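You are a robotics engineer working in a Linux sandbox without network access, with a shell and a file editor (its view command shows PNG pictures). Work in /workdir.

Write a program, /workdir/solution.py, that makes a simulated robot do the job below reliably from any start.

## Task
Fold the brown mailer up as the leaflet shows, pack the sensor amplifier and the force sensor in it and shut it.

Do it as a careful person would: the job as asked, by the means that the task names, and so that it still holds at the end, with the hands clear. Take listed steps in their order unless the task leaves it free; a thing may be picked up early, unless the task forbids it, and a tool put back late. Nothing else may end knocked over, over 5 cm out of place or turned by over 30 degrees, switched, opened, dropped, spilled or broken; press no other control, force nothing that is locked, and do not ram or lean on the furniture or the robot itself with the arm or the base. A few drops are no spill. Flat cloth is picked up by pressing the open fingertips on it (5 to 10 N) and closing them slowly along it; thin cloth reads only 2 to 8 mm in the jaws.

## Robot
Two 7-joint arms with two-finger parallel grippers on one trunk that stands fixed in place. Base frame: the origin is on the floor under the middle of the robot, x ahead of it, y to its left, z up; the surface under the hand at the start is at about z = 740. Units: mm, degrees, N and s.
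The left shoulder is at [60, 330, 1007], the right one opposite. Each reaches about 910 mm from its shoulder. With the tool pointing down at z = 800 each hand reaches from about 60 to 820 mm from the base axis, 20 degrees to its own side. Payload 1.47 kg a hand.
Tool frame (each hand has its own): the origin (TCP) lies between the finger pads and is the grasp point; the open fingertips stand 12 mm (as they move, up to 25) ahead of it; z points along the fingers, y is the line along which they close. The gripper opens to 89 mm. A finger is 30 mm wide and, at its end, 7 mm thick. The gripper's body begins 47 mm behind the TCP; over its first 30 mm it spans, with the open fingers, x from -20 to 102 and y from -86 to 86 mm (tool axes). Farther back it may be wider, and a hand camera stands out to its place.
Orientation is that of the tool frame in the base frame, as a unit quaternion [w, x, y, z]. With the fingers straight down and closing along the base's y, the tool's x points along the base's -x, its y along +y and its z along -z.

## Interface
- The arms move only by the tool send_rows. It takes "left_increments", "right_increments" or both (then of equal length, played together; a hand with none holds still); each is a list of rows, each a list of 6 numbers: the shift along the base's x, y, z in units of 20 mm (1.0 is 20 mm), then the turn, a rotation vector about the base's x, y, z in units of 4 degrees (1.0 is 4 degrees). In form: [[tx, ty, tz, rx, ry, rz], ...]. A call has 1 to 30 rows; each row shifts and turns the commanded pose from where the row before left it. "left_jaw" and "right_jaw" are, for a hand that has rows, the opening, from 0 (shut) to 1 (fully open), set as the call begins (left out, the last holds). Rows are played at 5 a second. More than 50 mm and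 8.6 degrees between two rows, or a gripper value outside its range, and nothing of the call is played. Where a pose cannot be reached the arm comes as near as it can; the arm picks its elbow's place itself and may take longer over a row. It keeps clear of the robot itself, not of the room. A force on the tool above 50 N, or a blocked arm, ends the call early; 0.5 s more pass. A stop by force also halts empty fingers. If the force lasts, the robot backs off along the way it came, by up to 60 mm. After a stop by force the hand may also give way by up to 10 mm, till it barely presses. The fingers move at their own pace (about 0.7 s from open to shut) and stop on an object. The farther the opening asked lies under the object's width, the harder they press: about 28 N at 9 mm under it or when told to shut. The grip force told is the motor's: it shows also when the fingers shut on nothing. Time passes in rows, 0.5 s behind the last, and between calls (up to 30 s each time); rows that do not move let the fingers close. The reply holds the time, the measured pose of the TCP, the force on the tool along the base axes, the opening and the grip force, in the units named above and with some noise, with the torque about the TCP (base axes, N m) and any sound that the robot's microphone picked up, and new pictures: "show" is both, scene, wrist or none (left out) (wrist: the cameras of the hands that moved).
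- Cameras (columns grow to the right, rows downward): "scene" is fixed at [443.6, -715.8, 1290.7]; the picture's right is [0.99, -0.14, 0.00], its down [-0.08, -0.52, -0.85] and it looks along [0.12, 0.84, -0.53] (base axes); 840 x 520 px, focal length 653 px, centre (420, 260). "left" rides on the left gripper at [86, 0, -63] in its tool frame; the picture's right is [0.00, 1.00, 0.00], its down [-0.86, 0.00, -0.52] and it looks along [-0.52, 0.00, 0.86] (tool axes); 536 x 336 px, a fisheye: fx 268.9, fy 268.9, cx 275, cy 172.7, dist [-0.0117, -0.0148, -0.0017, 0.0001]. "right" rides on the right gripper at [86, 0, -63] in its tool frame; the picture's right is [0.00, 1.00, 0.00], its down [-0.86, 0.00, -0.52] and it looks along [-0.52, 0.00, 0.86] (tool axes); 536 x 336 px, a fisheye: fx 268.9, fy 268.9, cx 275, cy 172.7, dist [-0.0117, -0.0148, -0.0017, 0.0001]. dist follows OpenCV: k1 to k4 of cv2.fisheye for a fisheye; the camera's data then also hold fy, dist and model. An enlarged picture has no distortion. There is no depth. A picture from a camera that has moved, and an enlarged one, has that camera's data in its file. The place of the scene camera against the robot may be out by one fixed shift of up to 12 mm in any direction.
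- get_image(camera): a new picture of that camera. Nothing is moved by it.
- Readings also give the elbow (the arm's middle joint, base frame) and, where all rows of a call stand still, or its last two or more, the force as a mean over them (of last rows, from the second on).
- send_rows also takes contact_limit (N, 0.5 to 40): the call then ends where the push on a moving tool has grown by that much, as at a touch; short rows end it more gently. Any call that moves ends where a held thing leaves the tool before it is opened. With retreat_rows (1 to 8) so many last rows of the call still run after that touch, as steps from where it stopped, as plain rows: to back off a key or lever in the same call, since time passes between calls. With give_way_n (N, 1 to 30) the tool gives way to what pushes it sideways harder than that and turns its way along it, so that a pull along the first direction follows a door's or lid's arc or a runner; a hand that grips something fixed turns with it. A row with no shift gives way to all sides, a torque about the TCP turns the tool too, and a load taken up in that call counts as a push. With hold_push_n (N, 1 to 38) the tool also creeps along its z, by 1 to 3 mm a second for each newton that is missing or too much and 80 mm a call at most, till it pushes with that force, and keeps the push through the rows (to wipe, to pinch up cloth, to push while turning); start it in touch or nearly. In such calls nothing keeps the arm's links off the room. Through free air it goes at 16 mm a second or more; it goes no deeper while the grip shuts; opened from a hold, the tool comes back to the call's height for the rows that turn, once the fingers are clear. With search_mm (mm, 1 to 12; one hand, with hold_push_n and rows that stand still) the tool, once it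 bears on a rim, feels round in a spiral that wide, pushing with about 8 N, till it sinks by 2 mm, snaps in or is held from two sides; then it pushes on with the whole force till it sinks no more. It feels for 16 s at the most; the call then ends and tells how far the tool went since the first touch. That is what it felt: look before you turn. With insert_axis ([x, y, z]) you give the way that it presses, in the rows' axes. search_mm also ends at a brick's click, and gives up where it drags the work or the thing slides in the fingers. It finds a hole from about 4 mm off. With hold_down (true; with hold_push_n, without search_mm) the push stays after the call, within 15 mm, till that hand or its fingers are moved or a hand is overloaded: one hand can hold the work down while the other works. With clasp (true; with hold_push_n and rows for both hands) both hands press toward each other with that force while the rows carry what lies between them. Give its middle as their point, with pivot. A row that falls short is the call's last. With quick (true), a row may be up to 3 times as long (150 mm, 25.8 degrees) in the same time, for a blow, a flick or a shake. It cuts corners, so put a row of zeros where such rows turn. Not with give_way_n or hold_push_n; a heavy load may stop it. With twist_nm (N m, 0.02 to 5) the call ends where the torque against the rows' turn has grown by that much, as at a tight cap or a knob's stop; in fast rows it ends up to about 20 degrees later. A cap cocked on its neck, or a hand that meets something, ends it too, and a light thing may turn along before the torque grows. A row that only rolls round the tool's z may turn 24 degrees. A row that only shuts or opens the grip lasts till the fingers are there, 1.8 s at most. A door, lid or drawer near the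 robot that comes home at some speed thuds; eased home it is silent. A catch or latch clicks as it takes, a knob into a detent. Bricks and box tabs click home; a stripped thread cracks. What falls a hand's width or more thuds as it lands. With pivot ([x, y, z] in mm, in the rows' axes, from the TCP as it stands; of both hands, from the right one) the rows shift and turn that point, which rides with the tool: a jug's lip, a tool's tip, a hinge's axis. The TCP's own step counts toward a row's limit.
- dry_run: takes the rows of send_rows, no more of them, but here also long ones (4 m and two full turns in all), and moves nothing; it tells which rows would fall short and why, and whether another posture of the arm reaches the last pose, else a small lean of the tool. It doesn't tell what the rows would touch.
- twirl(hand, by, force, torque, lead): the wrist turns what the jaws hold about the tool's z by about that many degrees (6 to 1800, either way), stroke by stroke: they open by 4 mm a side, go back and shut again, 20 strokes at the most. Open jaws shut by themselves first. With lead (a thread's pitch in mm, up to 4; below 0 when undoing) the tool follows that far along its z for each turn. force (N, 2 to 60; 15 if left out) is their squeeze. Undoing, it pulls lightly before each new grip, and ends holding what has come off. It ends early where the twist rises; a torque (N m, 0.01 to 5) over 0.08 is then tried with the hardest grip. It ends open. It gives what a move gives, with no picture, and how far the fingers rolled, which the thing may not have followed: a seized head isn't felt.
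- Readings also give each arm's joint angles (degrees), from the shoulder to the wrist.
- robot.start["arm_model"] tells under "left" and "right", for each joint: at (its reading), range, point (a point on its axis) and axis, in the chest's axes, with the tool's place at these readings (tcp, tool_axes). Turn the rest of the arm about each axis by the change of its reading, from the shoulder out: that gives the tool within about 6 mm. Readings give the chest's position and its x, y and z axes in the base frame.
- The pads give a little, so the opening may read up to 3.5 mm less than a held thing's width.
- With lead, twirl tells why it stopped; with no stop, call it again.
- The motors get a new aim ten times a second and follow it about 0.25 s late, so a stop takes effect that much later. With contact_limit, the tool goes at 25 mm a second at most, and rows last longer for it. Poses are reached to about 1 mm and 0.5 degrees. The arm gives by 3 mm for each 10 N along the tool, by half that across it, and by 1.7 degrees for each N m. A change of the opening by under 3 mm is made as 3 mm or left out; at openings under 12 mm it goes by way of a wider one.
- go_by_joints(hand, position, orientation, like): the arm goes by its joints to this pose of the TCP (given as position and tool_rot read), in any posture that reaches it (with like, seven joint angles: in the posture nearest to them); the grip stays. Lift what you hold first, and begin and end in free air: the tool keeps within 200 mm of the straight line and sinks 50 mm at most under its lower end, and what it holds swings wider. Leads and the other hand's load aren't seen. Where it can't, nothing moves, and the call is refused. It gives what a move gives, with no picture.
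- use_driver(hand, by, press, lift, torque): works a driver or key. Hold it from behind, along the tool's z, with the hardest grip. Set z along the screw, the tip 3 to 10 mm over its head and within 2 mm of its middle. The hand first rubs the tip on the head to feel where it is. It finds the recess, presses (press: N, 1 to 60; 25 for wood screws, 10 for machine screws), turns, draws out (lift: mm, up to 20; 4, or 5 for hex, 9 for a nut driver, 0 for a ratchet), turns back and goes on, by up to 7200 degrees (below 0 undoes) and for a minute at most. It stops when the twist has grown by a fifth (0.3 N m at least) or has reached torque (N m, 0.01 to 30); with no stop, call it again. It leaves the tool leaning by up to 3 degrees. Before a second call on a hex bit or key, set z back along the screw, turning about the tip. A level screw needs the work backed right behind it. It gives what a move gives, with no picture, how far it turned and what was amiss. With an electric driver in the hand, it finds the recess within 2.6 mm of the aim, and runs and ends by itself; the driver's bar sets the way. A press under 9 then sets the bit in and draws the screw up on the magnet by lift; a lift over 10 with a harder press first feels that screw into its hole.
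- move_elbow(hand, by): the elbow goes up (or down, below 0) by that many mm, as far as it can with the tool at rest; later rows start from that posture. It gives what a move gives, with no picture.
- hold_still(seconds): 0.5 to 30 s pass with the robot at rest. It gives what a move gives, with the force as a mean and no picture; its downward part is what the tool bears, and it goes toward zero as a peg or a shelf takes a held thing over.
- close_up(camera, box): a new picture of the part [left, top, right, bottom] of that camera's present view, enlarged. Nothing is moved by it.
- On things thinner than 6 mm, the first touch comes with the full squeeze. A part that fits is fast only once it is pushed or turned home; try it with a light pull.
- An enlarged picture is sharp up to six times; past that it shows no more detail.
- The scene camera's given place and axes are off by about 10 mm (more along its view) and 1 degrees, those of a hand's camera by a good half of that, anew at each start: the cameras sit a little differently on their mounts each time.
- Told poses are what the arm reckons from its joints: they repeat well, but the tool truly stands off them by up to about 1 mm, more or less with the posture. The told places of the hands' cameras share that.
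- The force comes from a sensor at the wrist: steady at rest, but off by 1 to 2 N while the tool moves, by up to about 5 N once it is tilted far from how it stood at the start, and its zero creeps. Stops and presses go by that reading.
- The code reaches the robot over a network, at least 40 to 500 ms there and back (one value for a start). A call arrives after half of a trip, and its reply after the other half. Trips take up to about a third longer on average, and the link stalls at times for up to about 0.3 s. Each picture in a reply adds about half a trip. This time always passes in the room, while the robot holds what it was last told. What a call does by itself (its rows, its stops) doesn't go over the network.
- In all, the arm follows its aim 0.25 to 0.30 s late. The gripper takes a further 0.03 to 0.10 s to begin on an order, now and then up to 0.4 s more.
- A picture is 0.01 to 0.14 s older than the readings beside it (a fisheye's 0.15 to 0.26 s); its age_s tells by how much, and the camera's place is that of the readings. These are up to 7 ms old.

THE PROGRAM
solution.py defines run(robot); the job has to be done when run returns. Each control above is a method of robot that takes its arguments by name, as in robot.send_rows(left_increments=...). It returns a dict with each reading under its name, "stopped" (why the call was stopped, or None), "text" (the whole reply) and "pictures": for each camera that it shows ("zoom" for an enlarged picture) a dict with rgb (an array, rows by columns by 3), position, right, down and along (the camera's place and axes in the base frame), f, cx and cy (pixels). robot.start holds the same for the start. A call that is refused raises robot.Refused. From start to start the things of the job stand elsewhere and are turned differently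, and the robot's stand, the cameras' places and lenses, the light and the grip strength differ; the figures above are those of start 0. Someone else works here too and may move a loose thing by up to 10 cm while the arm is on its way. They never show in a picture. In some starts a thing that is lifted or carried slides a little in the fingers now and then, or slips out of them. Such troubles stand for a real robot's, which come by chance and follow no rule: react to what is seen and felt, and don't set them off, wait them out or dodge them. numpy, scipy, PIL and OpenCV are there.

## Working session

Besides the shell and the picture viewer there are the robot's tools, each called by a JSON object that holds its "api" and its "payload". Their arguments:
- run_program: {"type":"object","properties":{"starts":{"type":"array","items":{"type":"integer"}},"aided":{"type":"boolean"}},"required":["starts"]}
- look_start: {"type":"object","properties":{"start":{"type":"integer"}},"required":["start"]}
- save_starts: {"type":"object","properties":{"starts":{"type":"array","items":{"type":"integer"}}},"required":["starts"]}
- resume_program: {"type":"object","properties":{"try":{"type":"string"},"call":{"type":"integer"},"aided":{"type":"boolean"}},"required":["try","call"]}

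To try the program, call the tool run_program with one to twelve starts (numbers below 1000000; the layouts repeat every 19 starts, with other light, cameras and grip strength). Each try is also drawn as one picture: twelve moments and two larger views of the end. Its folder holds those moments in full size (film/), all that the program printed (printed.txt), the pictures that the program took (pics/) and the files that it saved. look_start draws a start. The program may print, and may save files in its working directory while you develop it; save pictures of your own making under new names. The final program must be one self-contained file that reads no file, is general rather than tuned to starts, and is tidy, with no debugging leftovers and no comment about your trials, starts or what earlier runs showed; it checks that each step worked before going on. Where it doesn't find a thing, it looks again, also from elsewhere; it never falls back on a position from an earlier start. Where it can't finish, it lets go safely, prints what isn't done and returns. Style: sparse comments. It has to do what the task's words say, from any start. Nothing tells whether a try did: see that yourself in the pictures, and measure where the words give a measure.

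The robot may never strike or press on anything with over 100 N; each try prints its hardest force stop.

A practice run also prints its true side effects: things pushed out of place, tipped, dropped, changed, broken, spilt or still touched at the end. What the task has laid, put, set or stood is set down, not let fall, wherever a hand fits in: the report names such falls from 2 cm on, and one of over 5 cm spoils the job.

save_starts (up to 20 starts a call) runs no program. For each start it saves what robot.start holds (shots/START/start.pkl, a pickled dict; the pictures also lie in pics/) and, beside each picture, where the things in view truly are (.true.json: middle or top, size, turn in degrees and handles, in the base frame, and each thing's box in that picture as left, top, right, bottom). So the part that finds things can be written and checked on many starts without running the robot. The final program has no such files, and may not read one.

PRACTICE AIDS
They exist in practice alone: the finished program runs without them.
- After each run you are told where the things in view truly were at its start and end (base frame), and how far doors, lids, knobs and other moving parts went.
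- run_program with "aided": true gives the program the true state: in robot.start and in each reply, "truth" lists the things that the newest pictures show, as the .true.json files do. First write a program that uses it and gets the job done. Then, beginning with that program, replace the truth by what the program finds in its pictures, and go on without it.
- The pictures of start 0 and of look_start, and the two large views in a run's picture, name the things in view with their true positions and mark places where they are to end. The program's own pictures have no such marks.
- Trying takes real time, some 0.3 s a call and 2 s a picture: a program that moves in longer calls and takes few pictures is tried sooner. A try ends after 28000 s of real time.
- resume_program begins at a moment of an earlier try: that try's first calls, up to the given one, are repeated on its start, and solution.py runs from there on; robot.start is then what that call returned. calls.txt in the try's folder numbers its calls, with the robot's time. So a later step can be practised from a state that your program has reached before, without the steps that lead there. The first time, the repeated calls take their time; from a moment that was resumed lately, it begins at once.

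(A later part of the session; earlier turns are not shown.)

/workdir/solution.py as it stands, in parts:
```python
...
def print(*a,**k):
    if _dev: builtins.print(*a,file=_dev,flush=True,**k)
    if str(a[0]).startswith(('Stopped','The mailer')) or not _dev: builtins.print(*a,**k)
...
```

```bash
cd /workdir && cat lid.py pack.py
```

```text
LID, WING = 89.8, 72.4
HIGH_VIEW = {"target": (0, 20, 70), "lean": 52}
LOW_VIEW = {"target": (-10, 0, 55), "lean": 75, "distance": 290}


class Lid(Worker):
    def pose(self, hand, along, v, inside, rot, width=0.0, finger=0, lid=0):
        """A pose in the frame of the lid, which leans forward from upright by that angle."""
        axes = turn([0, -lid, 0])
        return self.box.pose(hand, [BACK, 0, CARD / 2 + 58] + axes @ [-inside, v, along], axes @ rot, width, finger)

    def pinch_lid(self, hand):
        """Makes sure that this hand holds the upright lid, reaching over its flat wing."""
        arms, rot = self.arms, attitude(90, 70, 90)

        def pinch():
            self.measure(list(SIDE), ("back", "lid"))
            self.travel({hand: self.pose(hand, 75, 140, 0, rot, 70)}, {hand: 70})
            arms.move({hand: self.pose(hand, 50, 62, 0, rot, 70)})
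            arms.move({hand: self.pose(hand, 50, 62, 0, rot)}, {hand: 0})
            arms.wait(0.5)
            if not self.has_card(hand):
                self.unpinch_lid(hand)

        if not self.has_card(hand):
            self.repeat(pinch, lambda: self.has_card(hand), "the lid could not be gripped")

    def unpinch_lid(self, hand):
        self.arms.grip(hand, 50)
        self.arms.back_off(hand, 85)

    def fold_wing(self, hand, along, angle=151):
        """Sweeps the wing round with one finger and squeezes it toward the lid between both."""
        arms, rot = self.arms, attitude(90, 65, 90)
        reach = tip_reach(rot, [0, -1, 0], 0)

        def pose(out, inside, width=50):
            return self.pose(hand, along, WING + out + reach, inside, rot, width, 1)

        self.travel({hand: pose(70, -40)}, {hand: 50}, 120)
        arms.move({hand: [pose(*p) for p in ((25, -35), (25, -14), (27, 7), (19, 24))]}, step=20)
        arms.move({hand: [pose(*p) for p in ((1, 34), (-16, 34), (-26, 30))]}, step=20)
        tight = 26 * np.tan(np.radians(180 - angle)) + 1.1
        arms.move({hand: pose(-26, tight, tight + 1)}, {hand: tight + 1})
        arms.wait(5)
        # A wing that snaps back loses part of its set, so it is let go slowly.
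        for inside in (20, 26, 32):
            arms.move({hand: pose(-26, inside, inside + 1)}, {hand: inside + 1}, step=4)
        arms.move({hand: pose(-24, 32)}, {hand: 50})
        arms.move({hand: pose(8, 32)}, step=4)
        arms.move({hand: pose(70, 32)})
        self.box.folds[hand + " wing"] = 88

    def fold_held_wing(self, hand):
        self.pinch_lid(OTHER[hand])
        self.fold_wing(hand, 54)

    def fold_free_wing(self, hand):
        """Folds a wing low down, while the other hand holds the far side wall."""
        arms, other, rot = self.arms, OTHER[hand], attitude(0, 35, 180)
        self.travel({other: self.box.pose(other, (-42, 78.2, 85), rot)}, {other: 26}, 120)
        arms.move({other: self.box.pose(other, (-12, 78.2, 42), rot)}, step=20)
        arms.grip(other, 0)
        if self.has_card(hand):
            self.unpinch_lid(hand)
        self.fold_wing(hand, 34)
        arms.grip(other, 26)
        arms.back_off(other, 60)

    def fold_tuck(self, hand, angle=128, v=30):
        arms, rot = self.arms, attitude(90, 15, 90)

        def pose(out, inside, width=50):
            return self.pose(hand, LID + out + 3, v, inside, rot, width, 1)

        self.pinch_lid(OTHER[hand])
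        arms.move({hand: [self.pose(hand, LID + 10, 140, 0, rot, 50, 1), self.pose(hand, LID + 28, 120, -35, rot, 50, 1)]}, {hand: 50})
        arms.move({hand: [pose(*p) for p in ((28, -35), (28, -14), (29, 7), (20, 25), (1, 33), (-16, 34), (-22, 33))]}, step=20)
        inside = 22 * np.tan(np.radians(180 - angle)) + 1.1
        arms.move({hand: pose(-22, inside, inside + 1)}, {hand: inside + 1})
        arms.wait(3)
        arms.move({hand: pose(-20, 35)}, {hand: 50})
        arms.move({hand: [pose(-5, 34), pose(40, 34), self.pose(hand, LID + 40, 140, 70, rot)]}, step=20)
        self.box.folds["tuck"] = angle - 58

    def close(self, hand, v=10):
        """Swings the lid down in the fork of the fingers, the front one bending the tuck in behind the front wall."""
        arms, box = self.arms, self.box
        folds = dict(box.folds)
        start = np.clip(folds["lid"], 0, 38)

        def fork(lid, askew=25, width=28, out=0):
            rot = turn([0, askew, 0]) @ attitude(90, 0, 90)
            return self.pose(hand, LID - 24.6 + out, v, -CARD / 2 - max(0, width - 38) / 2, rot, width, -1, lid)

        above, astride = fork(start, width=60, out=60), fork(start, width=60)
        wings_in = [fork(lid) for lid in np.linspace(start, 40, 6)]
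        tuck_in = [fork(50), fork(56), fork(62, 29), fork(67, 39)]
        down = [fork(lid, askew, 38) for lid, askew in ((71, 53), (75, 67), (79, 79), (85, 85), (90, 90))]
        self.travel({hand: above}, {hand: 60}, 200)
        arms.move({hand: astride}, step=15)
        arms.move({hand: fork(start, width=38)}, {hand: 38})
        arms.move({hand: wings_in}, {hand: 28}, step=10)
        # A wing that has landed on its wall holds the lid back, and the box slides along instead.
        box.folds.update({"lid": 35, "tuck": 120})
        self.locate(self.eyes.look([OTHER[hand]]), ("lid",))
        caught = box.folds["lid"] < 28
        gently = {"step": 10, "contact_limit": 10}
        if not caught and arms.move({hand: tuck_in}, **gently) and arms.move({hand: down[:3]}, {hand: 38}, **gently):
            DEV.show('tucked')
            arms.move({hand: down[3:]}, step=10)
            arms.press(hand, 6)
            DEV.show('closed')
            arms.let_up(hand)
            arms.move({hand: raised(arms.aim[hand], 30)})
            box.folds.update({"back": 91, "lid": 88, "tuck": 90})
            return
        arms.move({hand: wings_in[::-1]}, step=10)
        arms.move({hand: astride}, {hand: 60})
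        arms.move({hand: above}, step=15)
        box.folds = {**folds, "lid": 8 if caught else 25}
        for side in SIDE if caught else ():
            self.measure(list(SIDE), ("lid",), **HIGH_VIEW)
            self.fold_free_wing(side)

    def press_shut(self, hand):
        """Holds the lid down till its crease has set."""
        goal = self.box.touch(hand, (-28, 0, 60), UP, attitude(90))
        self.travel({hand: raised(goal, 20)}, {hand: 0}, 100)
        self.arms.move({hand: raised(goal, 6)}, step=8)
        self.arms.press(hand, 20, rows=8)
        self.arms.wait(10)
        DEV.show('pressed')
        self.arms.let_up(hand)
        self.box.folds["lid"] = 90


PACKING_LEAN, GRIP_HEIGHT, CARRY_HEIGHT = 16, 12, 42


class Item:
    """A thing to pack. Its spot is x, y and the direction across which it is gripped."""

    def __init__(self, name, detect, width, radius, room):
        self.name, self.detect, self.width, self.radius, self.room = name, detect, width, radius, room
        self.round = width == 2 * radius
        self.spot, self.seat = None, 0.0

    def see(self, views, around=(590, -20), extent=(300, 480), height=0.0, cell=1.5):
        """The spot on which the pictures agree best, if any."""
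        points = grid(np.subtract(around[:2], extent), np.add(around[:2], extent), cell, height)
        found = np.array([one for view in views for one in self.detect(view, points, cell)]).reshape(-1, 4)
        near = np.linalg.norm(found[:, None, 1:3] - found[:, 1:3], axis=2) < 25
        support = near @ found[:, 0] + 0.01 * found[:, 0]
        return found[support.argmax(), 1:] if support.max(initial=0) > 0.45 else None

    def grasp(self, spot, height, lean=PACKING_LEAN):
        rot = about_z(spot[2]) @ attitude(0, lean, 180)
        return np.array([spot[0], spot[1], TABLE + height]) - (tip_ahead(self.width) - 4) * rot[:, 2], rot


class Packer(Worker):
    def route(self, hand, goal, height, jaws=None):
        """Goes there at this height of the TCP, and around the lid if that is up."""
        start, side, legs = self.arms.aim[hand], SIDE[hand], []
        if "back" not in self.box.folds or np.linalg.norm(goal[0][:2] - start[0][:2]) < 40:
            return self.travel({hand: goal}, jaws, height)
        for position, rot in (start, goal):
            u, v, z = self.box.from_base(position)
            z = max(z, height)
            spots = [(u, v, z), (u, side * max(250, side * v), z)]
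            if abs(v) < 130 and u < BACK:
                spots[1:] = (-18, v, z), (-18, 135 * side, z), (-18, 150 * side, height), (-18, 250 * side, height)
            legs.append([(self.box.to_base(spot), rot) for spot in spots])
        return self.arms.move({hand: legs[0] + legs[1][::-1] + [goal]}, jaws)

    def stand_by(self, hand):
        """Takes the idle hand out of the way, to where it sees the mailer once that stands."""
        aside = np.array([430, WORK[1] + 330 * SIDE[hand], TABLE + 170]), attitude(0)
        self.route(hand, self.box.view(hand, (-15, 50, 20)) if "back" in self.box.folds else aside, 130, {hand: 0})

    def search(self, item):
        self.arms.move({hand: (np.r_[position[:2], max(position[2], TABLE + 240)], rot) for hand, (position, rot) in self.arms.aim.items()})
        views = []
        for look in TABLE_LOOKS + SPARE_LOOKS:
            views += self.eyes.look_at_table(*look)
            item.spot = item.see(views)
            DEV.item(item)
            if item.spot is not None:
                return
        raise Unfinished("the %s is nowhere to be seen" % item.name)

    def plan_grasp(self, item):
        """The hand, the spot with the direction of that hand's grip, and the lean at which it reaches."""
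        hand = LEFT if item.spot[1] > WORK[1] else RIGHT
        side, (x, y, direction) = SIDE[hand], item.spot
        if item.round:
            direction = np.clip(np.degrees(np.arctan2(y - 330 * side, x - 60)), -20, 20)
        spot = np.array([x, y, side * ((side * direction + 30) % 180 - 30)])
        leans = PACKING_LEAN, 0, 28, -15, 38, -30
        return hand, spot, leans[int(np.argmax([min(10, spare_reach(hand, item.grasp(spot, 85, lean))) for lean in leans]))]

    def holds(self, hand, item):
        return abs(self.arms.width(hand) - item.width + 1) < 5

    def seat(self, hand, item, spot, height):
        """How far the hand's camera sees the held item off the spot, along the width of the fingers."""
        seen = item.see(self.eyes.look([hand]), spot, (70, 70), height - GRIP_HEIGHT, 0.8)
        DEV.held(item, seen, spot)
        return item.seat if seen is None else (seen[:2] - spot[:2]) @ about_z(spot[2])[:2, 0]

    def pick(self, item):
        """Takes the item and lifts it; gives the hand and its lean."""
        arms = self.arms
        for _ in range(8):
            hand, spot, lean = self.plan_grasp(item)
            self.stand_by(OTHER[hand])
            self.route(hand, item.grasp(spot, 85, lean), 110, {hand: item.width + 30})
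            item.spot = item.see(self.eyes.look([hand]), spot, (150, 150), cell=0.8)
            DEV.item(item)
            if item.spot is None:
                self.search(item)
                continue
            same_hand, now, _ = self.plan_grasp(item)
            if same_hand != hand or np.abs(now - spot).max() > 12:
                continue
            arms.move({hand: item.grasp(now, 32, lean)}, step=25)
            if arms.move({hand: item.grasp(now, GRIP_HEIGHT, lean)}, step=5, contact_limit=6):
                arms.grip(hand, 0)
                if self.holds(hand, item):
                    item.seat = np.clip(self.seat(hand, item, now, GRIP_HEIGHT), -6, 6)
                    arms.move({hand: item.grasp(now, CARRY_HEIGHT, lean)}, step=15)
                if self.holds(hand, item):
                    return hand, lean
            arms.grip(hand, FULL)
            arms.move({hand: item.grasp(now, 85, lean)})
        raise Unfinished("the %s could not be picked up" % item.name)

    def set_down(self, item, hand, lean, goal, floor, height, opening):
        """Carries the held item over the goal and lowers it there; tells whether it is out of the hand."""
        arms, aim = self.arms, np.array(goal, float)
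        self.route(hand, item.grasp(goal, height, lean), CARRY_HEIGHT + 20)
        if self.holds(hand, item):
            aim[:2] -= (self.seat(hand, item, goal, height) - item.seat) * about_z(goal[2])[:2, 0]
            arms.move({hand: item.grasp(aim, height, lean)})
            arms.move({hand: item.grasp(aim, floor + GRIP_HEIGHT - 5, lean)}, step=5, contact_limit=4)
            DEV.show('set', [hand])
        if self.holds(hand, item) and arms.pose(hand)[0][2] > item.grasp(aim, floor + GRIP_HEIGHT + 12, lean)[0][2]:
            arms.move({hand: item.grasp(aim, height, lean)}, step=20)
            return False
        arms.grip(hand, item.width + opening)
        arms.move({hand: (np.r_[arms.aim[hand][0][:2], TABLE + 110], arms.aim[hand][1])}, step=20)
        item.spot = np.array(goal, float)
        return True

    def park(self, item, table, allowed, unwanted):
        """Moves the item to the nearest bare place that is allowed, and if possible not unwanted."""
        own = np.linalg.norm(table.points[..., :2] - item.spot[:2], axis=2)
        bare = table.CELL * ndimage.distance_transform_edt(table.bare | (own < item.radius + 8))
        fits = allowed & (bare > item.radius + 10)
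        cost = own + table.points[..., 0] + 1000 * unwanted - 3 * np.minimum(bare, item.radius + 30)
        spots = [np.r_[point[:2], 0] for point in table.points[fits][np.argsort(cost[fits])]]
        hand, _, lean = self.plan_grasp(item)
        spot = next((spot for spot in spots if min(spare_reach(hand, item.grasp(spot, 85, angle)) for angle in (lean, PACKING_LEAN)) > 20), None)
        if spot is None:
            raise Unfinished("there is no room for the %s" % item.name)
        DEV.say('park', item.name, item.spot, spot)
        if not self.set_down(item, *self.pick(item), spot, 0, CARRY_HEIGHT, 20):
            raise Unfinished("the %s could not be set aside" % item.name)

    def pack(self, item, side):
        box = self.box

        def put_in():
            hand, lean = self.pick(item)
            for _ in range(2 if lean == PACKING_LEAN else 0):
                self.measure([OTHER[hand]], ("lid",), target=(-15, 50, 20))
                if self.set_down(item, hand, lean, np.r_[box.to_base((3, 28.5 * side, 0))[:2], box.place[2]], CARD, 88, 5):
                    break
            else:
                # Where the side flap lay, the table is bare and within easy reach.
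                self.set_down(item, hand, lean, np.r_[box.to_base((0, 190 * SIDE[hand], 0))[:2], 0], 0, CARRY_HEIGHT, 20)
            self.stand_by(hand)

        def packed():
            item.spot = item.see(self.measure(list(SIDE), ("lid",), target=(-20, 0, 0), lean=35), box.place, (90, 110), CARD, 0.8)
            DEV.say('packed?', item.name, item.spot is not None and np.r_[box.from_base([*item.spot[:2], 0])[:2], item.spot[2]])
            if item.spot is not None and np.all(np.abs(box.from_base([*item.spot[:2], 0])[:2]) < (25, 56)):
                return True
            self.search(item)
            return False

        self.repeat(put_in, packed, "the %s would not go in" % item.name, 5)
```

```bash
cd /workdir && for d in runs/063_* runs/064_*; do echo -n "$d: "; sed -n '/^== 5/,$p' $d/dev.txt | grep -oE "(left wing|right wing|Lwing|Rwing|tuck) [0-9/]+|lid [0-9]+/[0-9]+|tucked" | tr '\n' ';' | cut -c1-260; echo; done
```

```text
runs/063_start36: left wing 90/90;Rwing 0;tuck 71/74;lid 1/0;Lwing 90;right wing 93/88;tuck 73;lid 37/36;Rwing 88;tuck 122;tucked;

runs/063_start42: left wing 89/88;Rwing 0;tuck 74/73;lid 1/0;Lwing 88;right wing 97/89;tuck 73;lid 37/36;Rwing 89;tuck 122;tucked;lid 91/92;lid 95/92;

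runs/063_start45: left wing 86/88;Rwing 0;tuck 74/73;Lwing 88;right wing 88/84;tuck 72;lid 29/29;Rwing 86;tuck 132;tucked;lid 90/92;Rwing 89;tuck 88;lid 85/92;

runs/063_start46: left wing 88/88;lid 0/0;Rwing 0;tuck 77/73;lid 0/0;Lwing 88;right wing 85/89;tuck 73;lid 37/36;Rwing 89;tuck 120;tucked;lid 91/92;tuck 88;lid 91/92;

runs/063_start47: left wing 88/88;lid 1/0;Rwing 0;tuck 73/72;lid 1/0;Lwing 88;right wing 92/89;tuck 72;lid 35/36;Rwing 89;tuck 123;tucked;

runs/063_start48: left wing 89/88;Rwing 0;tuck 77/75;lid 1/0;Lwing 88;right wing 89/88;tuck 75;lid 34/34;Rwing 88;tuck 126;tucked;lid 90/92;tuck 88;lid 89/92;

runs/063_start49: left wing 89/89;lid 1/0;Rwing 0;tuck 75/73;lid 1/0;Lwing 89;right wing 90/88;tuck 72;lid 36/36;Rwing 88;tuck 123;tucked;

runs/063_start51: left wing 88/88;Rwing 0;tuck 75/74;lid 0/0;Lwing 88;right wing 86/88;tuck 73;lid 35/35;Rwing 88;tuck 126;tucked;

runs/064_start57: left wing 88/88;Rwing 0;tuck 73/72;Lwing 88;right wing 86/89;tuck 72;lid 51/34;Rwing 89;tuck 124;tucked;

runs/064_start58: left wing 87/89;lid 1/0;Rwing 0;tuck 75/73;lid 1/0;Lwing 89;right wing 84/89;tuck 72;lid 37/36;Rwing 89;tuck 123;tucked;

runs/064_start59: left wing 88/88;lid 1/0;tuck 73/73;lid 1/0;Lwing 88;right wing 90/88;tuck 73;lid 36/35;Rwing 88;tuck 121;tucked;

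runs/064_start60: left wing 88/89;lid 0/0;Rwing 0;tuck 75/73;lid 1/0;Lwing 89;right wing 85/88;tuck 73;lid 37/35;Rwing 88;tuck 121;tucked;

runs/064_start62: left wing 90/88;lid 1/0;Rwing 0;tuck 73/73;lid 1/0;Lwing 88;right wing 90/88;tuck 72;lid 37/36;Rwing 88;tuck 123;tucked;

runs/064_start63: left wing 87/89;lid 0/0;Rwing 0;tuck 76/74;lid 0/0;Lwing 89;right wing 88/89;tuck 74;lid 36/36;Rwing 89;tuck 124;tucked;lid 91/92;lid 92/92;

runs/064_start69: left wing 87/88;lid 1/0;Rwing 0;tuck 69/73;lid 1/0;Lwing 88;right wing 77/90;tuck 73;lid 40/36;Rwing 89;tuck 120;tucked;

runs/064_start71: left wing 87/90;lid 1/0;Rwing 0;tuck 73/72;lid 1/0;Lwing 90;right wing 87/89;tuck 71;lid 35/35;Rwing 89;tuck 121;tucked;lid 91/92;lid 89/92;

runs/064_start72: left wing 88/88;lid 0/0;Rwing 0;tuck 74/72;lid 0/0;Lwing 88;right wing 88/89;tuck 72;lid 36/36;Rwing 89;tuck 122;tucked;

runs/064_start73: left wing 89/88;lid 1/0;Rwing 0;tuck 75/74;lid 1/0;Lwing 88;right wing 86/89;tuck 73;lid 37/36;Rwing 89;tuck 121;tucked;

runs/064_start75: left wing 89/88;lid 0/0;Rwing 0;tuck 74/72;lid 1/0;Lwing 88;right wing 83/88;tuck 72;lid 35/34;Rwing 88;tuck 123;tucked;
```

```bash
cd /workdir && sh fin.sh && md5sum solution.py && grep -nE "DEV|open\(|print\(|#" solution.py && mkdir -p old/v079 && cp solution.py core.py see.py fold.py lid.py pack.py job.py old/v079/ && python3 - <<'E'
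import ast,collections
src=open('solution.py').read();t=ast.parse(src)
defs=[n.name for n in ast.walk(t) if isinstance(n,(ast.FunctionDef,ast.ClassDef))]
for n in t.body:
    if isinstance(n,ast.Assign):
        for x in ast.walk(n.targets[0]):
            if isinstance(x,ast.Name): defs.append(x.id)
use=collections.Counter([n.id for n in ast.walk(t) if isinstance(n,ast.Name) and isinstance(n.ctx,ast.Load)]+[n.attr for n in ast.walk(t) if isinstance(n,ast.Attribute)])
print('unused',[d for d in defs if not use[d]])
for f in ast.walk(t):
    if isinstance(f,ast.FunctionDef):
        st={n.id for n in ast.walk(f) if isinstance(n,ast.Name) and isinstance(n.ctx,ast.Store)}|{a.arg for a in f.args.args}
        ld={n.id for n in ast.walk(f) if isinstance(n,ast.Name) and isinstance(n.ctx,ast.Load)}
        u=st-ld-{'_','self'}
        if u: print(f.name,u)
print(max(map(len,src.splitlines())))
E
```

```text
1411 solution.py
9fd525bc1e065bc78485eaf9a620355c  solution.py
158:                # Open fingers that were merely pushed apart also count as having let something go.
628:        # The arm gives sideways as it presses; take that pull off the card.
747:            # A small first lift sets the crease, so that the edge stays off the table for the full swing.
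919:            # A light grip keeps the tab over its slot and still lets the inner wall slide.
1026:        # A wing that snaps back loses part of its set, so it is let go slowly.
1084:        # A wing that has landed on its wall holds the lid back, and the box slides along instead.
1253:                # Where the side flap lay, the table is bare and within easy reach.
1295:                # From here on the mailer is seen from the sides, as in these two pictures.
1409:            print("Stopped because %s. Not done: %s." % (reason, "; ".join(name for name, _ in steps[index:])))
1411:    print("The mailer is folded, packed and shut.")
unused ['run', '__init__', '__init__', '__init__', '__init__', '__init__', '__init__', '__init__', '__init__']
150
python3.13: No module named pyflakes
```

{"api": "run_program", "payload": {"starts": [140,141,142,143,144,145,146,147,148,149,150,151]}}

```text
start 140: the program ran to its end; ended at 954 s after 443 calls; force stops 0; side effects: none; picture: runs/079_start140/film.png
truly, at the start (base frame, mm): brown mailer middle [449.0, -135.0, 741.0], turned -122.0 degrees; sensor amplifier middle [647.0, 141.0, 748.0], turned -178.0 degrees; brown mailer inside top [452.0, -137.0, 742.0], turned -122.0 degrees; force sensor middle [663.0, -288.0, 750.0], turned -151.0 degrees; holder base middle [528.0, 500.0, 806.0], turned -90.0 degrees; brown mailer right inner wall middle [358.0, -281.0, 741.0], turned to -0.0 degrees (shut 90.0, open 0.0); brown mailer right wall top middle [374.0, -255.0, 741.0], turned to -0.0 degrees (shut 90.0, open 0.0); brown mailer right back ear middle [459.0, -257.0, 741.0], turned to 0.0 degrees (shut 90.0, open 0.0); brown mailer right outer wall middle [391.0, -229.0, 741.0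], turned to 0.0 degrees (shut 90.0, open 0.0); brown mailer right lid wing middle [526.0, -294.0, 741.0], turned to 0.0 degrees (shut 90.0, open 0.0); holder leaflet middle [787.0, 500.0, 873.0], turned -90.0 degrees; brown mailer right front ear middle [335.0, -180.0, 741.0], turned to -0.0 degrees (shut 90.0, open 0.0); brown mailer back wall middle [512.0, -175.0, 741.0], turned to 0.0 degrees (shut 90.0, open 0.0); end cap middle [573.0, 355.0, 747.0], turned -90.0 degrees; brown mailer lid middle [575.0, -214.0, 741.0], turned to 0.0 degrees (shut 90.0, open 0.0); red bridge middle [478.0, 330.0, 745.0], turned -75.0 degrees
truly, at the end (base frame, mm): brown mailer inside top [473.0, -81.0, 742.0], turned -91.0 degrees; brown mailer right wall top middle [468.0, -159.0, 799.0], turned to 88.5 degrees (shut 90.0, open 0.0); brown mailer right lid wing middle [468.0, -153.0, 775.0], turned to 90.6 degrees (shut 90.0, open 0.0); brown mailer right outer wall middle [468.0, -162.0, 770.0], turned to 89.5 degrees (shut 90.0, open 0.0); brown mailer right inner wall middle [468.0, -157.0, 771.0], turned to 90.8 degrees (shut 90.0, open 0.0); brown mailer lid middle [469.0, -81.0, 797.0], turned to 91.4 degrees (shut 90.0, open 0.0); brown mailer front wall middle [423.0, -80.0, 769.0], turned to 89.2 degrees (shut 90.0, open 0.0); brown mailer tuck flap middle [425.0, -80.0, 769.0], turned to 88.1 degrees (shut 90.0, open 0.0); brown mailer back wall middle [515.0, -82.0, 770.0], turned to 91.3 degrees (shut 90.0, open 0.0); brown mailer left wall top middle [471.0, -2.0, 799.0], turned to 94.0 degrees (shut 90.0, open 0.0); brown mailer left lid wing middle [471.0, -8.0, 775.0], turned to 89.0 degrees (shut 90.0, open 0.0); brown mailer left inner wall middle [471.0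, -5.0, 770.0], turned to 85.2 degrees (shut 90.0, open 0.0); brown mailer left outer wall middle [471.0, 0.0, 770.0], turned to 89.6 degrees (shut 90.0, open 0.0); holder leaflet middle [787.0, 500.0, 873.0], turned -90.0 degrees; drive cover middle [548.0, -629.0, 749.0], turned -115.0 degrees
truly, parts that move: brown mailer right inner wall turns from 90 (shut) to 0 (open) degrees: -0 at the start, -0 to 106.3 on the way, 90.8 at the end; brown mailer right wall top turns from 90 (shut) to 0 (open) degrees: -0 at the start, -0 to 89.8 on the way, 88.5 at the end; brown mailer right back ear turns from 90 (shut) to 0 (open) degrees: 0 at the start, 0 to 144.4 on the way, 89.4 at the end; brown mailer right outer wall turns from 90 (shut) to 0 (open) degrees: 0 at the start, -2.8 to 90.5 on the way, 89.5 at the end; brown mailer right lid wing turns from 90 (shut) to 0 (open) degrees: 0 at the start, -0.4 to 154.6 on the way, 90.6 at the end; brown mailer right front ear turns from 90 (shut) to 0 (open) degrees: -0 at the start, -5.9 to 142.7 on the way, 89.4 at the end; brown mailer back wall turns from 90 (shut) to 0 (open) degrees: 0 at the start, 0 to 91.3 on the way, 91.3 at the end; brown mailer lid turns from 90 (shut) to 0 (open) degrees: 0 at the start, -1.4 to 91.5 on the way, 91.4 at the end
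The mailer is folded, packed and shut.

start 141: the program ran to its end; ended at 132 s after 96 calls; force stops 0; side effects: none; picture: runs/079_start141/film.png
truly, at the start (base frame, mm): brown mailer middle [438.0, -110.0, 741.0], turned -69.0 degrees; sensor amplifier middle [503.0, 167.0, 748.0], turned -162.0 degrees; brown mailer inside top [441.0, -108.0, 742.0], turned -69.0 degrees; force sensor middle [617.0, -254.0, 749.0], turned -75.0 degrees; brown mailer left inner wall middle [376.0, 51.0, 741.0], turned to -0.0 degrees (shut 90.0, open 0.0); brown mailer left wall top middle [387.0, 22.0, 741.0], turned to -0.0 degrees (shut 90.0, open 0.0); brown mailer right front ear middle [404.0, -228.0, 741.0], turned to -0.0 degrees (shut 90.0, open 0.0); brown mailer left outer wall middle [398.0, -7.0, 741.0], turned to -0.0 degrees (shut 90.0, open 0.0); brown mailer right outer wall middle [477.0, -213.0, 741.0], turned to -0.0 degrees (shut 90.0, open 0.0); brown mailer right wall top middle [488.0, -242.0, 741.0], turned to -0.0 degrees (shut 90.0, open 0.0); brown mailer right inner wall middle [499.0, -270.0, 741.0], turned to -0.0 degrees (shut 90.0, open 0.0); brown mailer left back ear middle [471.0, 8.0, 741.0], turned to 0.0 degrees (shut 90.0, open 0.0); brown mailer left front ear middle [334.0, -44.0, 741.0], turned to -0.0 degrees (shut 90.0, open 0.0); brown mailer front wall middle [368.0, -136.0, 741.0], turned to 0.0 degrees (shut 90.0, open 0.0); brown mailer right back ear middle [541.0, -175.0, 741.0], turned to 0.0 degrees (shut 90.0, open 0.0); brown mailer left lid wing middle [544.0, 31.0, 741.0], turned to 0.0 degrees (shut 90.0, open 0.0)
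truly, at the end (base frame, mm): brown mailer middle [438.0, -110.0, 741.0], turned -69.0 degrees; sensor amplifier middle [503.0, 167.0, 748.0], turned -162.0 degrees; brown mailer inside top [441.0, -108.0, 742.0], turned -69.0 degrees; force sensor middle [617.0, -254.0, 749.0], turned -75.0 degrees; brown mailer right inner wall middle [499.0, -270.0, 741.0], turned to -0.0 degrees (shut 90.0, open 0.0); brown mailer right wall top middle [488.0, -242.0, 741.0], turned to -0.0 degrees (shut 90.0, open 0.0); brown mailer right front ear middle [404.0, -228.0, 741.0], turned to -0.0 degrees (shut 90.0, open 0.0); brown mailer right outer wall middle [477.0, -213.0, 741.0], turned to -0.0 degrees (shut 90.0, open 0.0); brown mailer left inner wall middle [376.0, 51.0, 741.0], turned to -0.0 degrees (shut 90.0, open 0.0); brown mailer left back ear middle [471.0, 8.0, 741.0], turned to 0.0 degrees (shut 90.0, open 0.0); brown mailer left wall top middle [387.0, 22.0, 741.0], turned to -0.0 degrees (shut 90.0, open 0.0); brown mailer left lid wing middle [544.0, 31.0, 741.0], turned to 0.0 degrees (shut 90.0, open 0.0); brown mailer left outer wall middle [398.0, -7.0, 741.0], turned to -0.0 degrees (shut 90.0, open 0.0); brown mailer right back ear middle [541.0, -175.0, 741.0], turned to 0.0 degrees (shut 90.0, open 0.0); brown mailer front wall middle [368.0, -136.0, 741.0], turned to 0.0 degrees (shut 90.0, open 0.0); brown mailer left front ear middle [334.0, -44.0, 741.0], turned to -0.0 degrees (shut 90.0, open 0.0)
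truly, parts that move: brown mailer left inner wall turns from 90 (shut) to 0 (open) degrees: -0 at the start, -0 to -0 on the way, -0 at the end; brown mailer left wall top turns from 90 (shut) to 0 (open) degrees: -0 at the start, -0 to -0 on the way, -0 at the end; brown mailer right front ear turns from 90 (shut) to 0 (open) degrees: -0 at the start, -0 to -0 on the way, -0 at the end; brown mailer left outer wall turns from 90 (shut) to 0 (open) degrees: -0 at the start, -0 to -0 on the way, -0 at the end; brown mailer right outer wall turns from 90 (shut) to 0 (open) degrees: -0 at the start, -0 to -0 on the way, -0 at the end; brown mailer right wall top turns from 90 (shut) to 0 (open) degrees: -0 at the start, -0 to -0 on the way, -0 at the end; brown mailer right inner wall turns from 90 (shut) to 0 (open) degrees: -0 at the start, -0 to -0 on the way, -0 at the end; brown mailer left back ear turns from 90 (shut) to 0 (open) degrees: 0 at the start, 0 to 0 on the way, 0 at the end
Stopped because the blank and the two items were not all found. Not done: laying the blank out; raising the front and back wall; folding the ears in; rolling the side walls over; packing the amplifier and the force sensor; folding the lid's wings and tuck; shutting the lid; taking the hands clear.

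start 142: the program ran to its end; ended at 932 s after 496 calls; force stops 0; side effects: none; picture: runs/079_start142/film.png
truly, at the start (base frame, mm): brown mailer middle [535.0, -211.0, 741.0], turned -105.0 degrees; sensor amplifier middle [718.0, 46.0, 748.0], turned 23.0 degrees; brown mailer inside top [539.0, -213.0, 742.0], turned -105.0 degrees; force sensor middle [734.0, -313.0, 751.0], turned -38.0 degrees; brown mailer right outer wall middle [506.0, -318.0, 741.0], turned to 0.0 degrees (shut 90.0, open 0.0); brown mailer right wall top middle [498.0, -348.0, 741.0], turned to -0.0 degrees (shut 90.0, open 0.0); brown mailer right inner wall middle [490.0, -377.0, 741.0], turned to -0.0 degrees (shut 90.0, open 0.0); brown mailer right front ear middle [439.0, -287.0, 741.0], turned to 0.0 degrees (shut 90.0, open 0.0); brown mailer right back ear middle [580.0, -326.0, 741.0], turned to 0.0 degrees (shut 90.0, open 0.0); brown mailer front wall middle [463.0, -192.0, 741.0], turned to 0.0 degrees (shut 90.0, open 0.0); brown mailer back wall middle [608.0, -231.0, 741.0], turned to 0.0 degrees (shut 90.0, open 0.0); brown mailer right lid wing middle [654.0, -342.0, 741.0], turned to 0.0 degrees (shut 90.0, open 0.0); brown mailer lid middle [679.0, -251.0, 741.0], turned to -0.0 degrees (shut 90.0, open 0.0); holder base middle [578.0, 450.0, 806.0], turned -90.0 degrees; brown mailer left front ear middle [491.0, -97.0, 741.0], turned to -0.0 degrees (shut 90.0, open 0.0); brown mailer left outer wall middle [564.0, -105.0, 741.0], turned to -0.0 degrees (shut 90.0, open 0.0)
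truly, at the end (base frame, mm): brown mailer inside top [473.0, -115.0, 742.0], turned -93.0 degrees; brown mailer right wall top middle [464.0, -194.0, 799.0], turned to 87.5 degrees (shut 90.0, open 0.0); brown mailer right lid wing middle [465.0, -188.0, 775.0], turned to 89.0 degrees (shut 90.0, open 0.0); brown mailer right outer wall middle [464.0, -196.0, 770.0], turned to 89.5 degrees (shut 90.0, open 0.0); brown mailer right inner wall middle [464.0, -191.0, 771.0], turned to 91.7 degrees (shut 90.0, open 0.0); brown mailer lid middle [469.0, -115.0, 797.0], turned to 91.5 degrees (shut 90.0, open 0.0); brown mailer front wall middle [423.0, -112.0, 769.0], turned to 89.2 degrees (shut 90.0, open 0.0); brown mailer tuck flap middle [425.0, -112.0, 769.0], turned to 88.1 degrees (shut 90.0, open 0.0); brown mailer back wall middle [514.0, -118.0, 770.0], turned to 91.2 degrees (shut 90.0, open 0.0); brown mailer left wall top middle [474.0, -37.0, 799.0], turned to 94.0 degrees (shut 90.0, open 0.0); brown mailer left lid wing middle [474.0, -42.0, 775.0], turned to 89.0 degrees (shut 90.0, open 0.0); brown mailer left inner wall middle [474.0, -39.0, 770.0], turned to 85.3 degrees (shut 90.0, open 0.0); brown mailer left front ear middle [447.0, -35.0, 768.0], turned to 89.4 degrees (shut 90.0, open 0.0); brown mailer left outer wall middle [474.0, -34.0, 770.0], turned to 89.6 degrees (shut 90.0, open 0.0)
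truly, parts that move: brown mailer right outer wall turns from 90 (shut) to 0 (open) degrees: 0 at the start, -2.8 to 90.4 on the way, 89.5 at the end; brown mailer right wall top turns from 90 (shut) to 0 (open) degrees: -0 at the start, -0 to 88.5 on the way, 87.5 at the end; brown mailer right inner wall turns from 90 (shut) to 0 (open) degrees: -0 at the start, -0 to 105.7 on the way, 91.7 at the end; brown mailer right front ear turns from 90 (shut) to 0 (open) degrees: 0 at the start, -5.9 to 142.4 on the way, 89.4 at the end; brown mailer right back ear turns from 90 (shut) to 0 (open) degrees: 0 at the start, 0 to 144.5 on the way, 89.4 at the end; brown mailer front wall turns from 90 (shut) to 0 (open) degrees: 0 at the start, -33.4 to 143 on the way, 89.2 at the end; brown mailer back wall turns from 90 (shut) to 0 (open) degrees: 0 at the start, 0 to 91.3 on the way, 91.2 at the end; brown mailer right lid wing turns from 90 (shut) to 0 (open) degrees: 0 at the start, -0.2 to 151.8 on the way, 89 at the end
The mailer is folded, packed and shut.

start 143: the program ran to its end; ended at 919 s after 448 calls; force stops 0; side effects: none; picture: runs/079_start143/film.png
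truly, at the start (base frame, mm): brown mailer middle [543.0, -39.0, 741.0], turned -117.0 degrees; sensor amplifier middle [687.0, 156.0, 748.0], turned 40.0 degrees; brown mailer inside top [547.0, -41.0, 742.0], turned -117.0 degrees; force sensor middle [677.0, -195.0, 751.0], turned 101.0 degrees; brown mailer right lid wing middle [633.0, -191.0, 741.0], turned to 0.0 degrees (shut 90.0, open 0.0); brown mailer right back ear middle [563.0, -160.0, 741.0], turned to 0.0 degrees (shut 90.0, open 0.0); brown mailer right inner wall middle [464.0, -191.0, 741.0], turned to -0.0 degrees (shut 90.0, open 0.0); brown mailer right wall top middle [478.0, -164.0, 741.0], turned to -0.0 degrees (shut 90.0, open 0.0); brown mailer left front ear middle [523.0, 82.0, 741.0], turned to -0.0 degrees (shut 90.0, open 0.0); brown mailer right outer wall middle [493.0, -136.0, 741.0], turned to 0.0 degrees (shut 90.0, open 0.0); red bridge middle [528.0, 380.0, 745.0], turned -75.0 degrees; brown mailer front wall middle [477.0, -4.0, 741.0], turned to -0.0 degrees (shut 90.0, open 0.0); brown mailer left wall top middle [608.0, 87.0, 741.0], turned to 0.0 degrees (shut 90.0, open 0.0); brown mailer left inner wall middle [622.0, 114.0, 741.0], turned to -0.0 degrees (shut 90.0, open 0.0); brown mailer left outer wall middle [594.0, 59.0, 741.0], turned to 0.0 degrees (shut 90.0, open 0.0); brown mailer lid middle [675.0, -107.0, 741.0], turned to -0.0 degrees (shut 90.0, open 0.0)
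truly, at the end (base frame, mm): brown mailer inside top [469.0, -56.0, 742.0], turned -93.0 degrees; brown mailer right wall top middle [461.0, -134.0, 799.0], turned to 89.1 degrees (shut 90.0, open 0.0); brown mailer right lid wing middle [462.0, -129.0, 775.0], turned to 89.0 degrees (shut 90.0, open 0.0); brown mailer right outer wall middle [461.0, -137.0, 770.0], turned to 89.5 degrees (shut 90.0, open 0.0); brown mailer right inner wall middle [462.0, -132.0, 771.0], turned to 90.2 degrees (shut 90.0, open 0.0); red bridge middle [528.0, 380.0, 745.0], turned -75.0 degrees; brown mailer lid middle [465.0, -56.0, 797.0], turned to 91.5 degrees (shut 90.0, open 0.0); brown mailer front wall middle [419.0, -53.0, 769.0], turned to 89.2 degrees (shut 90.0, open 0.0); brown mailer tuck flap middle [421.0, -53.0, 769.0], turned to 88.1 degrees (shut 90.0, open 0.0); brown mailer left wall top middle [469.0, 23.0, 799.0], turned to 94.2 degrees (shut 90.0, open 0.0); brown mailer back wall middle [511.0, -58.0, 770.0], turned to 91.2 degrees (shut 90.0, open 0.0); end cap middle [623.0, 350.0, 747.0], turned -90.0 degrees; brown mailer left outer wall middle [470.0, 25.0, 770.0], turned to 89.6 degrees (shut 90.0, open 0.0); end cap middle [623.0, 405.0, 747.0], turned -90.0 degrees; brown mailer left lid wing middle [470.0, 17.0, 775.0], turned to 89.0 degrees (shut 90.0, open 0.0); holder base middle [578.0, 550.0, 806.0], turned -90.0 degrees
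truly, parts that move: brown mailer right lid wing turns from 90 (shut) to 0 (open) degrees: 0 at the start, -1.1 to 150.9 on the way, 89 at the end; brown mailer right back ear turns from 90 (shut) to 0 (open) degrees: 0 at the start, 0 to 142.8 on the way, 89.4 at the end; brown mailer right inner wall turns from 90 (shut) to 0 (open) degrees: -0 at the start, -0 to 106.6 on the way, 90.2 at the end; brown mailer right wall top turns from 90 (shut) to 0 (open) degrees: -0 at the start, -0 to 89.3 on the way, 89.1 at the end; brown mailer left front ear turns from 90 (shut) to 0 (open) degrees: -0 at the start, -3.9 to 142.7 on the way, 89.4 at the end; brown mailer right outer wall turns from 90 (shut) to 0 (open) degrees: 0 at the start, -2.8 to 90.5 on the way, 89.5 at the end; brown mailer front wall turns from 90 (shut) to 0 (open) degrees: -0 at the start, -34.8 to 141 on the way, 89.2 at the end; brown mailer left wall top turns from 90 (shut) to 0 (open) degrees: 0 at the start, 0 to 103.5 on the way, 94.2 at the end
The mailer is folded, packed and shut.

start 144: the program ran to its end; ended at 672 s after 378 calls; force stops 0; side effects: none; picture: runs/079_start144/film.png
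truly, at the start (base frame, mm): brown mailer middle [491.0, -58.0, 741.0], turned -91.0 degrees; sensor amplifier middle [613.0, 186.0, 748.0], turned 150.0 degrees; brown mailer inside top [495.0, -58.0, 742.0], turned -91.0 degrees; force sensor middle [622.0, -273.0, 749.0], turned -30.0 degrees; brown mailer left inner wall middle [494.0, 114.0, 741.0], turned to -0.0 degrees (shut 90.0, open 0.0); brown mailer left wall top middle [493.0, 83.0, 741.0], turned to -0.0 degrees (shut 90.0, open 0.0); brown mailer left outer wall middle [493.0, 52.0, 741.0], turned to -0.0 degrees (shut 90.0, open 0.0); brown mailer left front ear middle [419.0, 41.0, 741.0], turned to -0.0 degrees (shut 90.0, open 0.0); brown mailer left back ear middle [566.0, 39.0, 741.0], turned to 0.0 degrees (shut 90.0, open 0.0); brown mailer front wall middle [416.0, -57.0, 741.0], turned to 0.0 degrees (shut 90.0, open 0.0); brown mailer left lid wing middle [642.0, 33.0, 741.0], turned to 0.0 degrees (shut 90.0, open 0.0); brown mailer back wall middle [566.0, -59.0, 741.0], turned to -0.0 degrees (shut 90.0, open 0.0); brown mailer right front ear middle [416.0, -155.0, 741.0], turned to -0.0 degrees (shut 90.0, open 0.0); brown mailer right inner wall middle [488.0, -230.0, 741.0], turned to -0.0 degrees (shut 90.0, open 0.0); brown mailer right wall top middle [489.0, -199.0, 741.0], turned to -0.0 degrees (shut 90.0, open 0.0); red bridge middle [528.0, 380.0, 745.0], turned -75.0 degrees
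truly, at the end (base frame, mm): brown mailer inside top [466.0, -54.0, 742.0], turned -92.0 degrees; brown mailer right wall top middle [460.0, -133.0, 799.0], turned to 87.9 degrees (shut 90.0, open 0.0); brown mailer right lid wing middle [461.0, -127.0, 775.0], turned to 89.0 degrees (shut 90.0, open 0.0); brown mailer right outer wall middle [460.0, -135.0, 770.0], turned to 89.5 degrees (shut 90.0, open 0.0); brown mailer right inner wall middle [460.0, -130.0, 771.0], turned to 91.3 degrees (shut 90.0, open 0.0); red bridge middle [528.0, 380.0, 745.0], turned -75.0 degrees; brown mailer lid middle [462.0, -54.0, 797.0], turned to 91.5 degrees (shut 90.0, open 0.0); brown mailer left wall top middle [465.0, 25.0, 799.0], turned to 94.2 degrees (shut 90.0, open 0.0); brown mailer front wall middle [416.0, -52.0, 769.0], turned to 89.2 degrees (shut 90.0, open 0.0); brown mailer tuck flap middle [418.0, -52.0, 769.0], turned to 88.1 degrees (shut 90.0, open 0.0); end cap middle [623.0, 350.0, 747.0], turned -90.0 degrees; brown mailer back wall middle [508.0, -55.0, 770.0], turned to 91.2 degrees (shut 90.0, open 0.0); brown mailer left outer wall middle [465.0, 27.0, 770.0], turned to 89.6 degrees (shut 90.0, open 0.0); brown mailer left lid wing middle [465.0, 19.0, 775.0], turned to 89.0 degrees (shut 90.0, open 0.0); drive cover middle [598.0, -579.0, 749.0], turned -115.0 degrees
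truly, parts that move: brown mailer left inner wall turns from 90 (shut) to 0 (open) degrees: -0 at the start, -0 to 104.7 on the way, 85 at the end; brown mailer left wall top turns from 90 (shut) to 0 (open) degrees: -0 at the start, -0 to 103.5 on the way, 94.2 at the end; brown mailer left outer wall turns from 90 (shut) to 0 (open) degrees: -0 at the start, -3 to 90.5 on the way, 89.6 at the end; brown mailer left front ear turns from 90 (shut) to 0 (open) degrees: -0 at the start, -5.4 to 143.8 on the way, 89.4 at the end; brown mailer left back ear turns from 90 (shut) to 0 (open) degrees: 0 at the start, -1.3 to 146.1 on the way, 89.4 at the end; brown mailer front wall turns from 90 (shut) to 0 (open) degrees: 0 at the start, -34.5 to 142.6 on the way, 89.2 at the end; brown mailer left lid wing turns from 90 (shut) to 0 (open) degrees: 0 at the start, -0.3 to 151 on the way, 89 at the end; brown mailer back wall turns from 90 (shut) to 0 (open) degrees: -0 at the start, -0 to 91.3 on the way, 91.2 at the end
The mailer is folded, packed and shut.

start 145: the program ran to its end; ended at 808 s after 424 calls; force stops 0; side effects: none; picture: runs/079_start145/film.png
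truly, at the start (base frame, mm): brown mailer middle [432.0, -19.0, 741.0], turned -77.0 degrees; sensor amplifier middle [646.0, 254.0, 748.0], turned 34.0 degrees; brown mailer inside top [436.0, -18.0, 742.0], turned -77.0 degrees; force sensor middle [668.0, -140.0, 749.0], turned -80.0 degrees; brown mailer left back ear middle [481.0, 94.0, 741.0], turned to 0.0 degrees (shut 90.0, open 0.0); brown mailer left lid wing middle [556.0, 107.0, 741.0], turned to 0.0 degrees (shut 90.0, open 0.0); brown mailer left inner wall middle [392.0, 149.0, 741.0], turned to -0.0 degrees (shut 90.0, open 0.0); brown mailer left wall top middle [399.0, 119.0, 741.0], turned to -0.0 degrees (shut 90.0, open 0.0); brown mailer left outer wall middle [407.0, 88.0, 741.0], turned to -0.0 degrees (shut 90.0, open 0.0); brass cam middle [482.0, -677.0, 751.0], turned -117.0 degrees; lobed disc middle [493.0, -594.0, 745.0], turned -70.0 degrees; cam bearing middle [553.0, -675.0, 745.0], turned -90.0 degrees; drive housing middle [523.0, -800.0, 783.0], turned -90.0 degrees; output flange middle [583.0, -600.0, 767.0], turned -90.0 degrees; brown mailer back wall middle [505.0, -2.0, 741.0], turned to -0.0 degrees (shut 90.0, open 0.0); brown mailer lid middle [577.0, 15.0, 741.0], turned to -0.0 degrees (shut 90.0, open 0.0)
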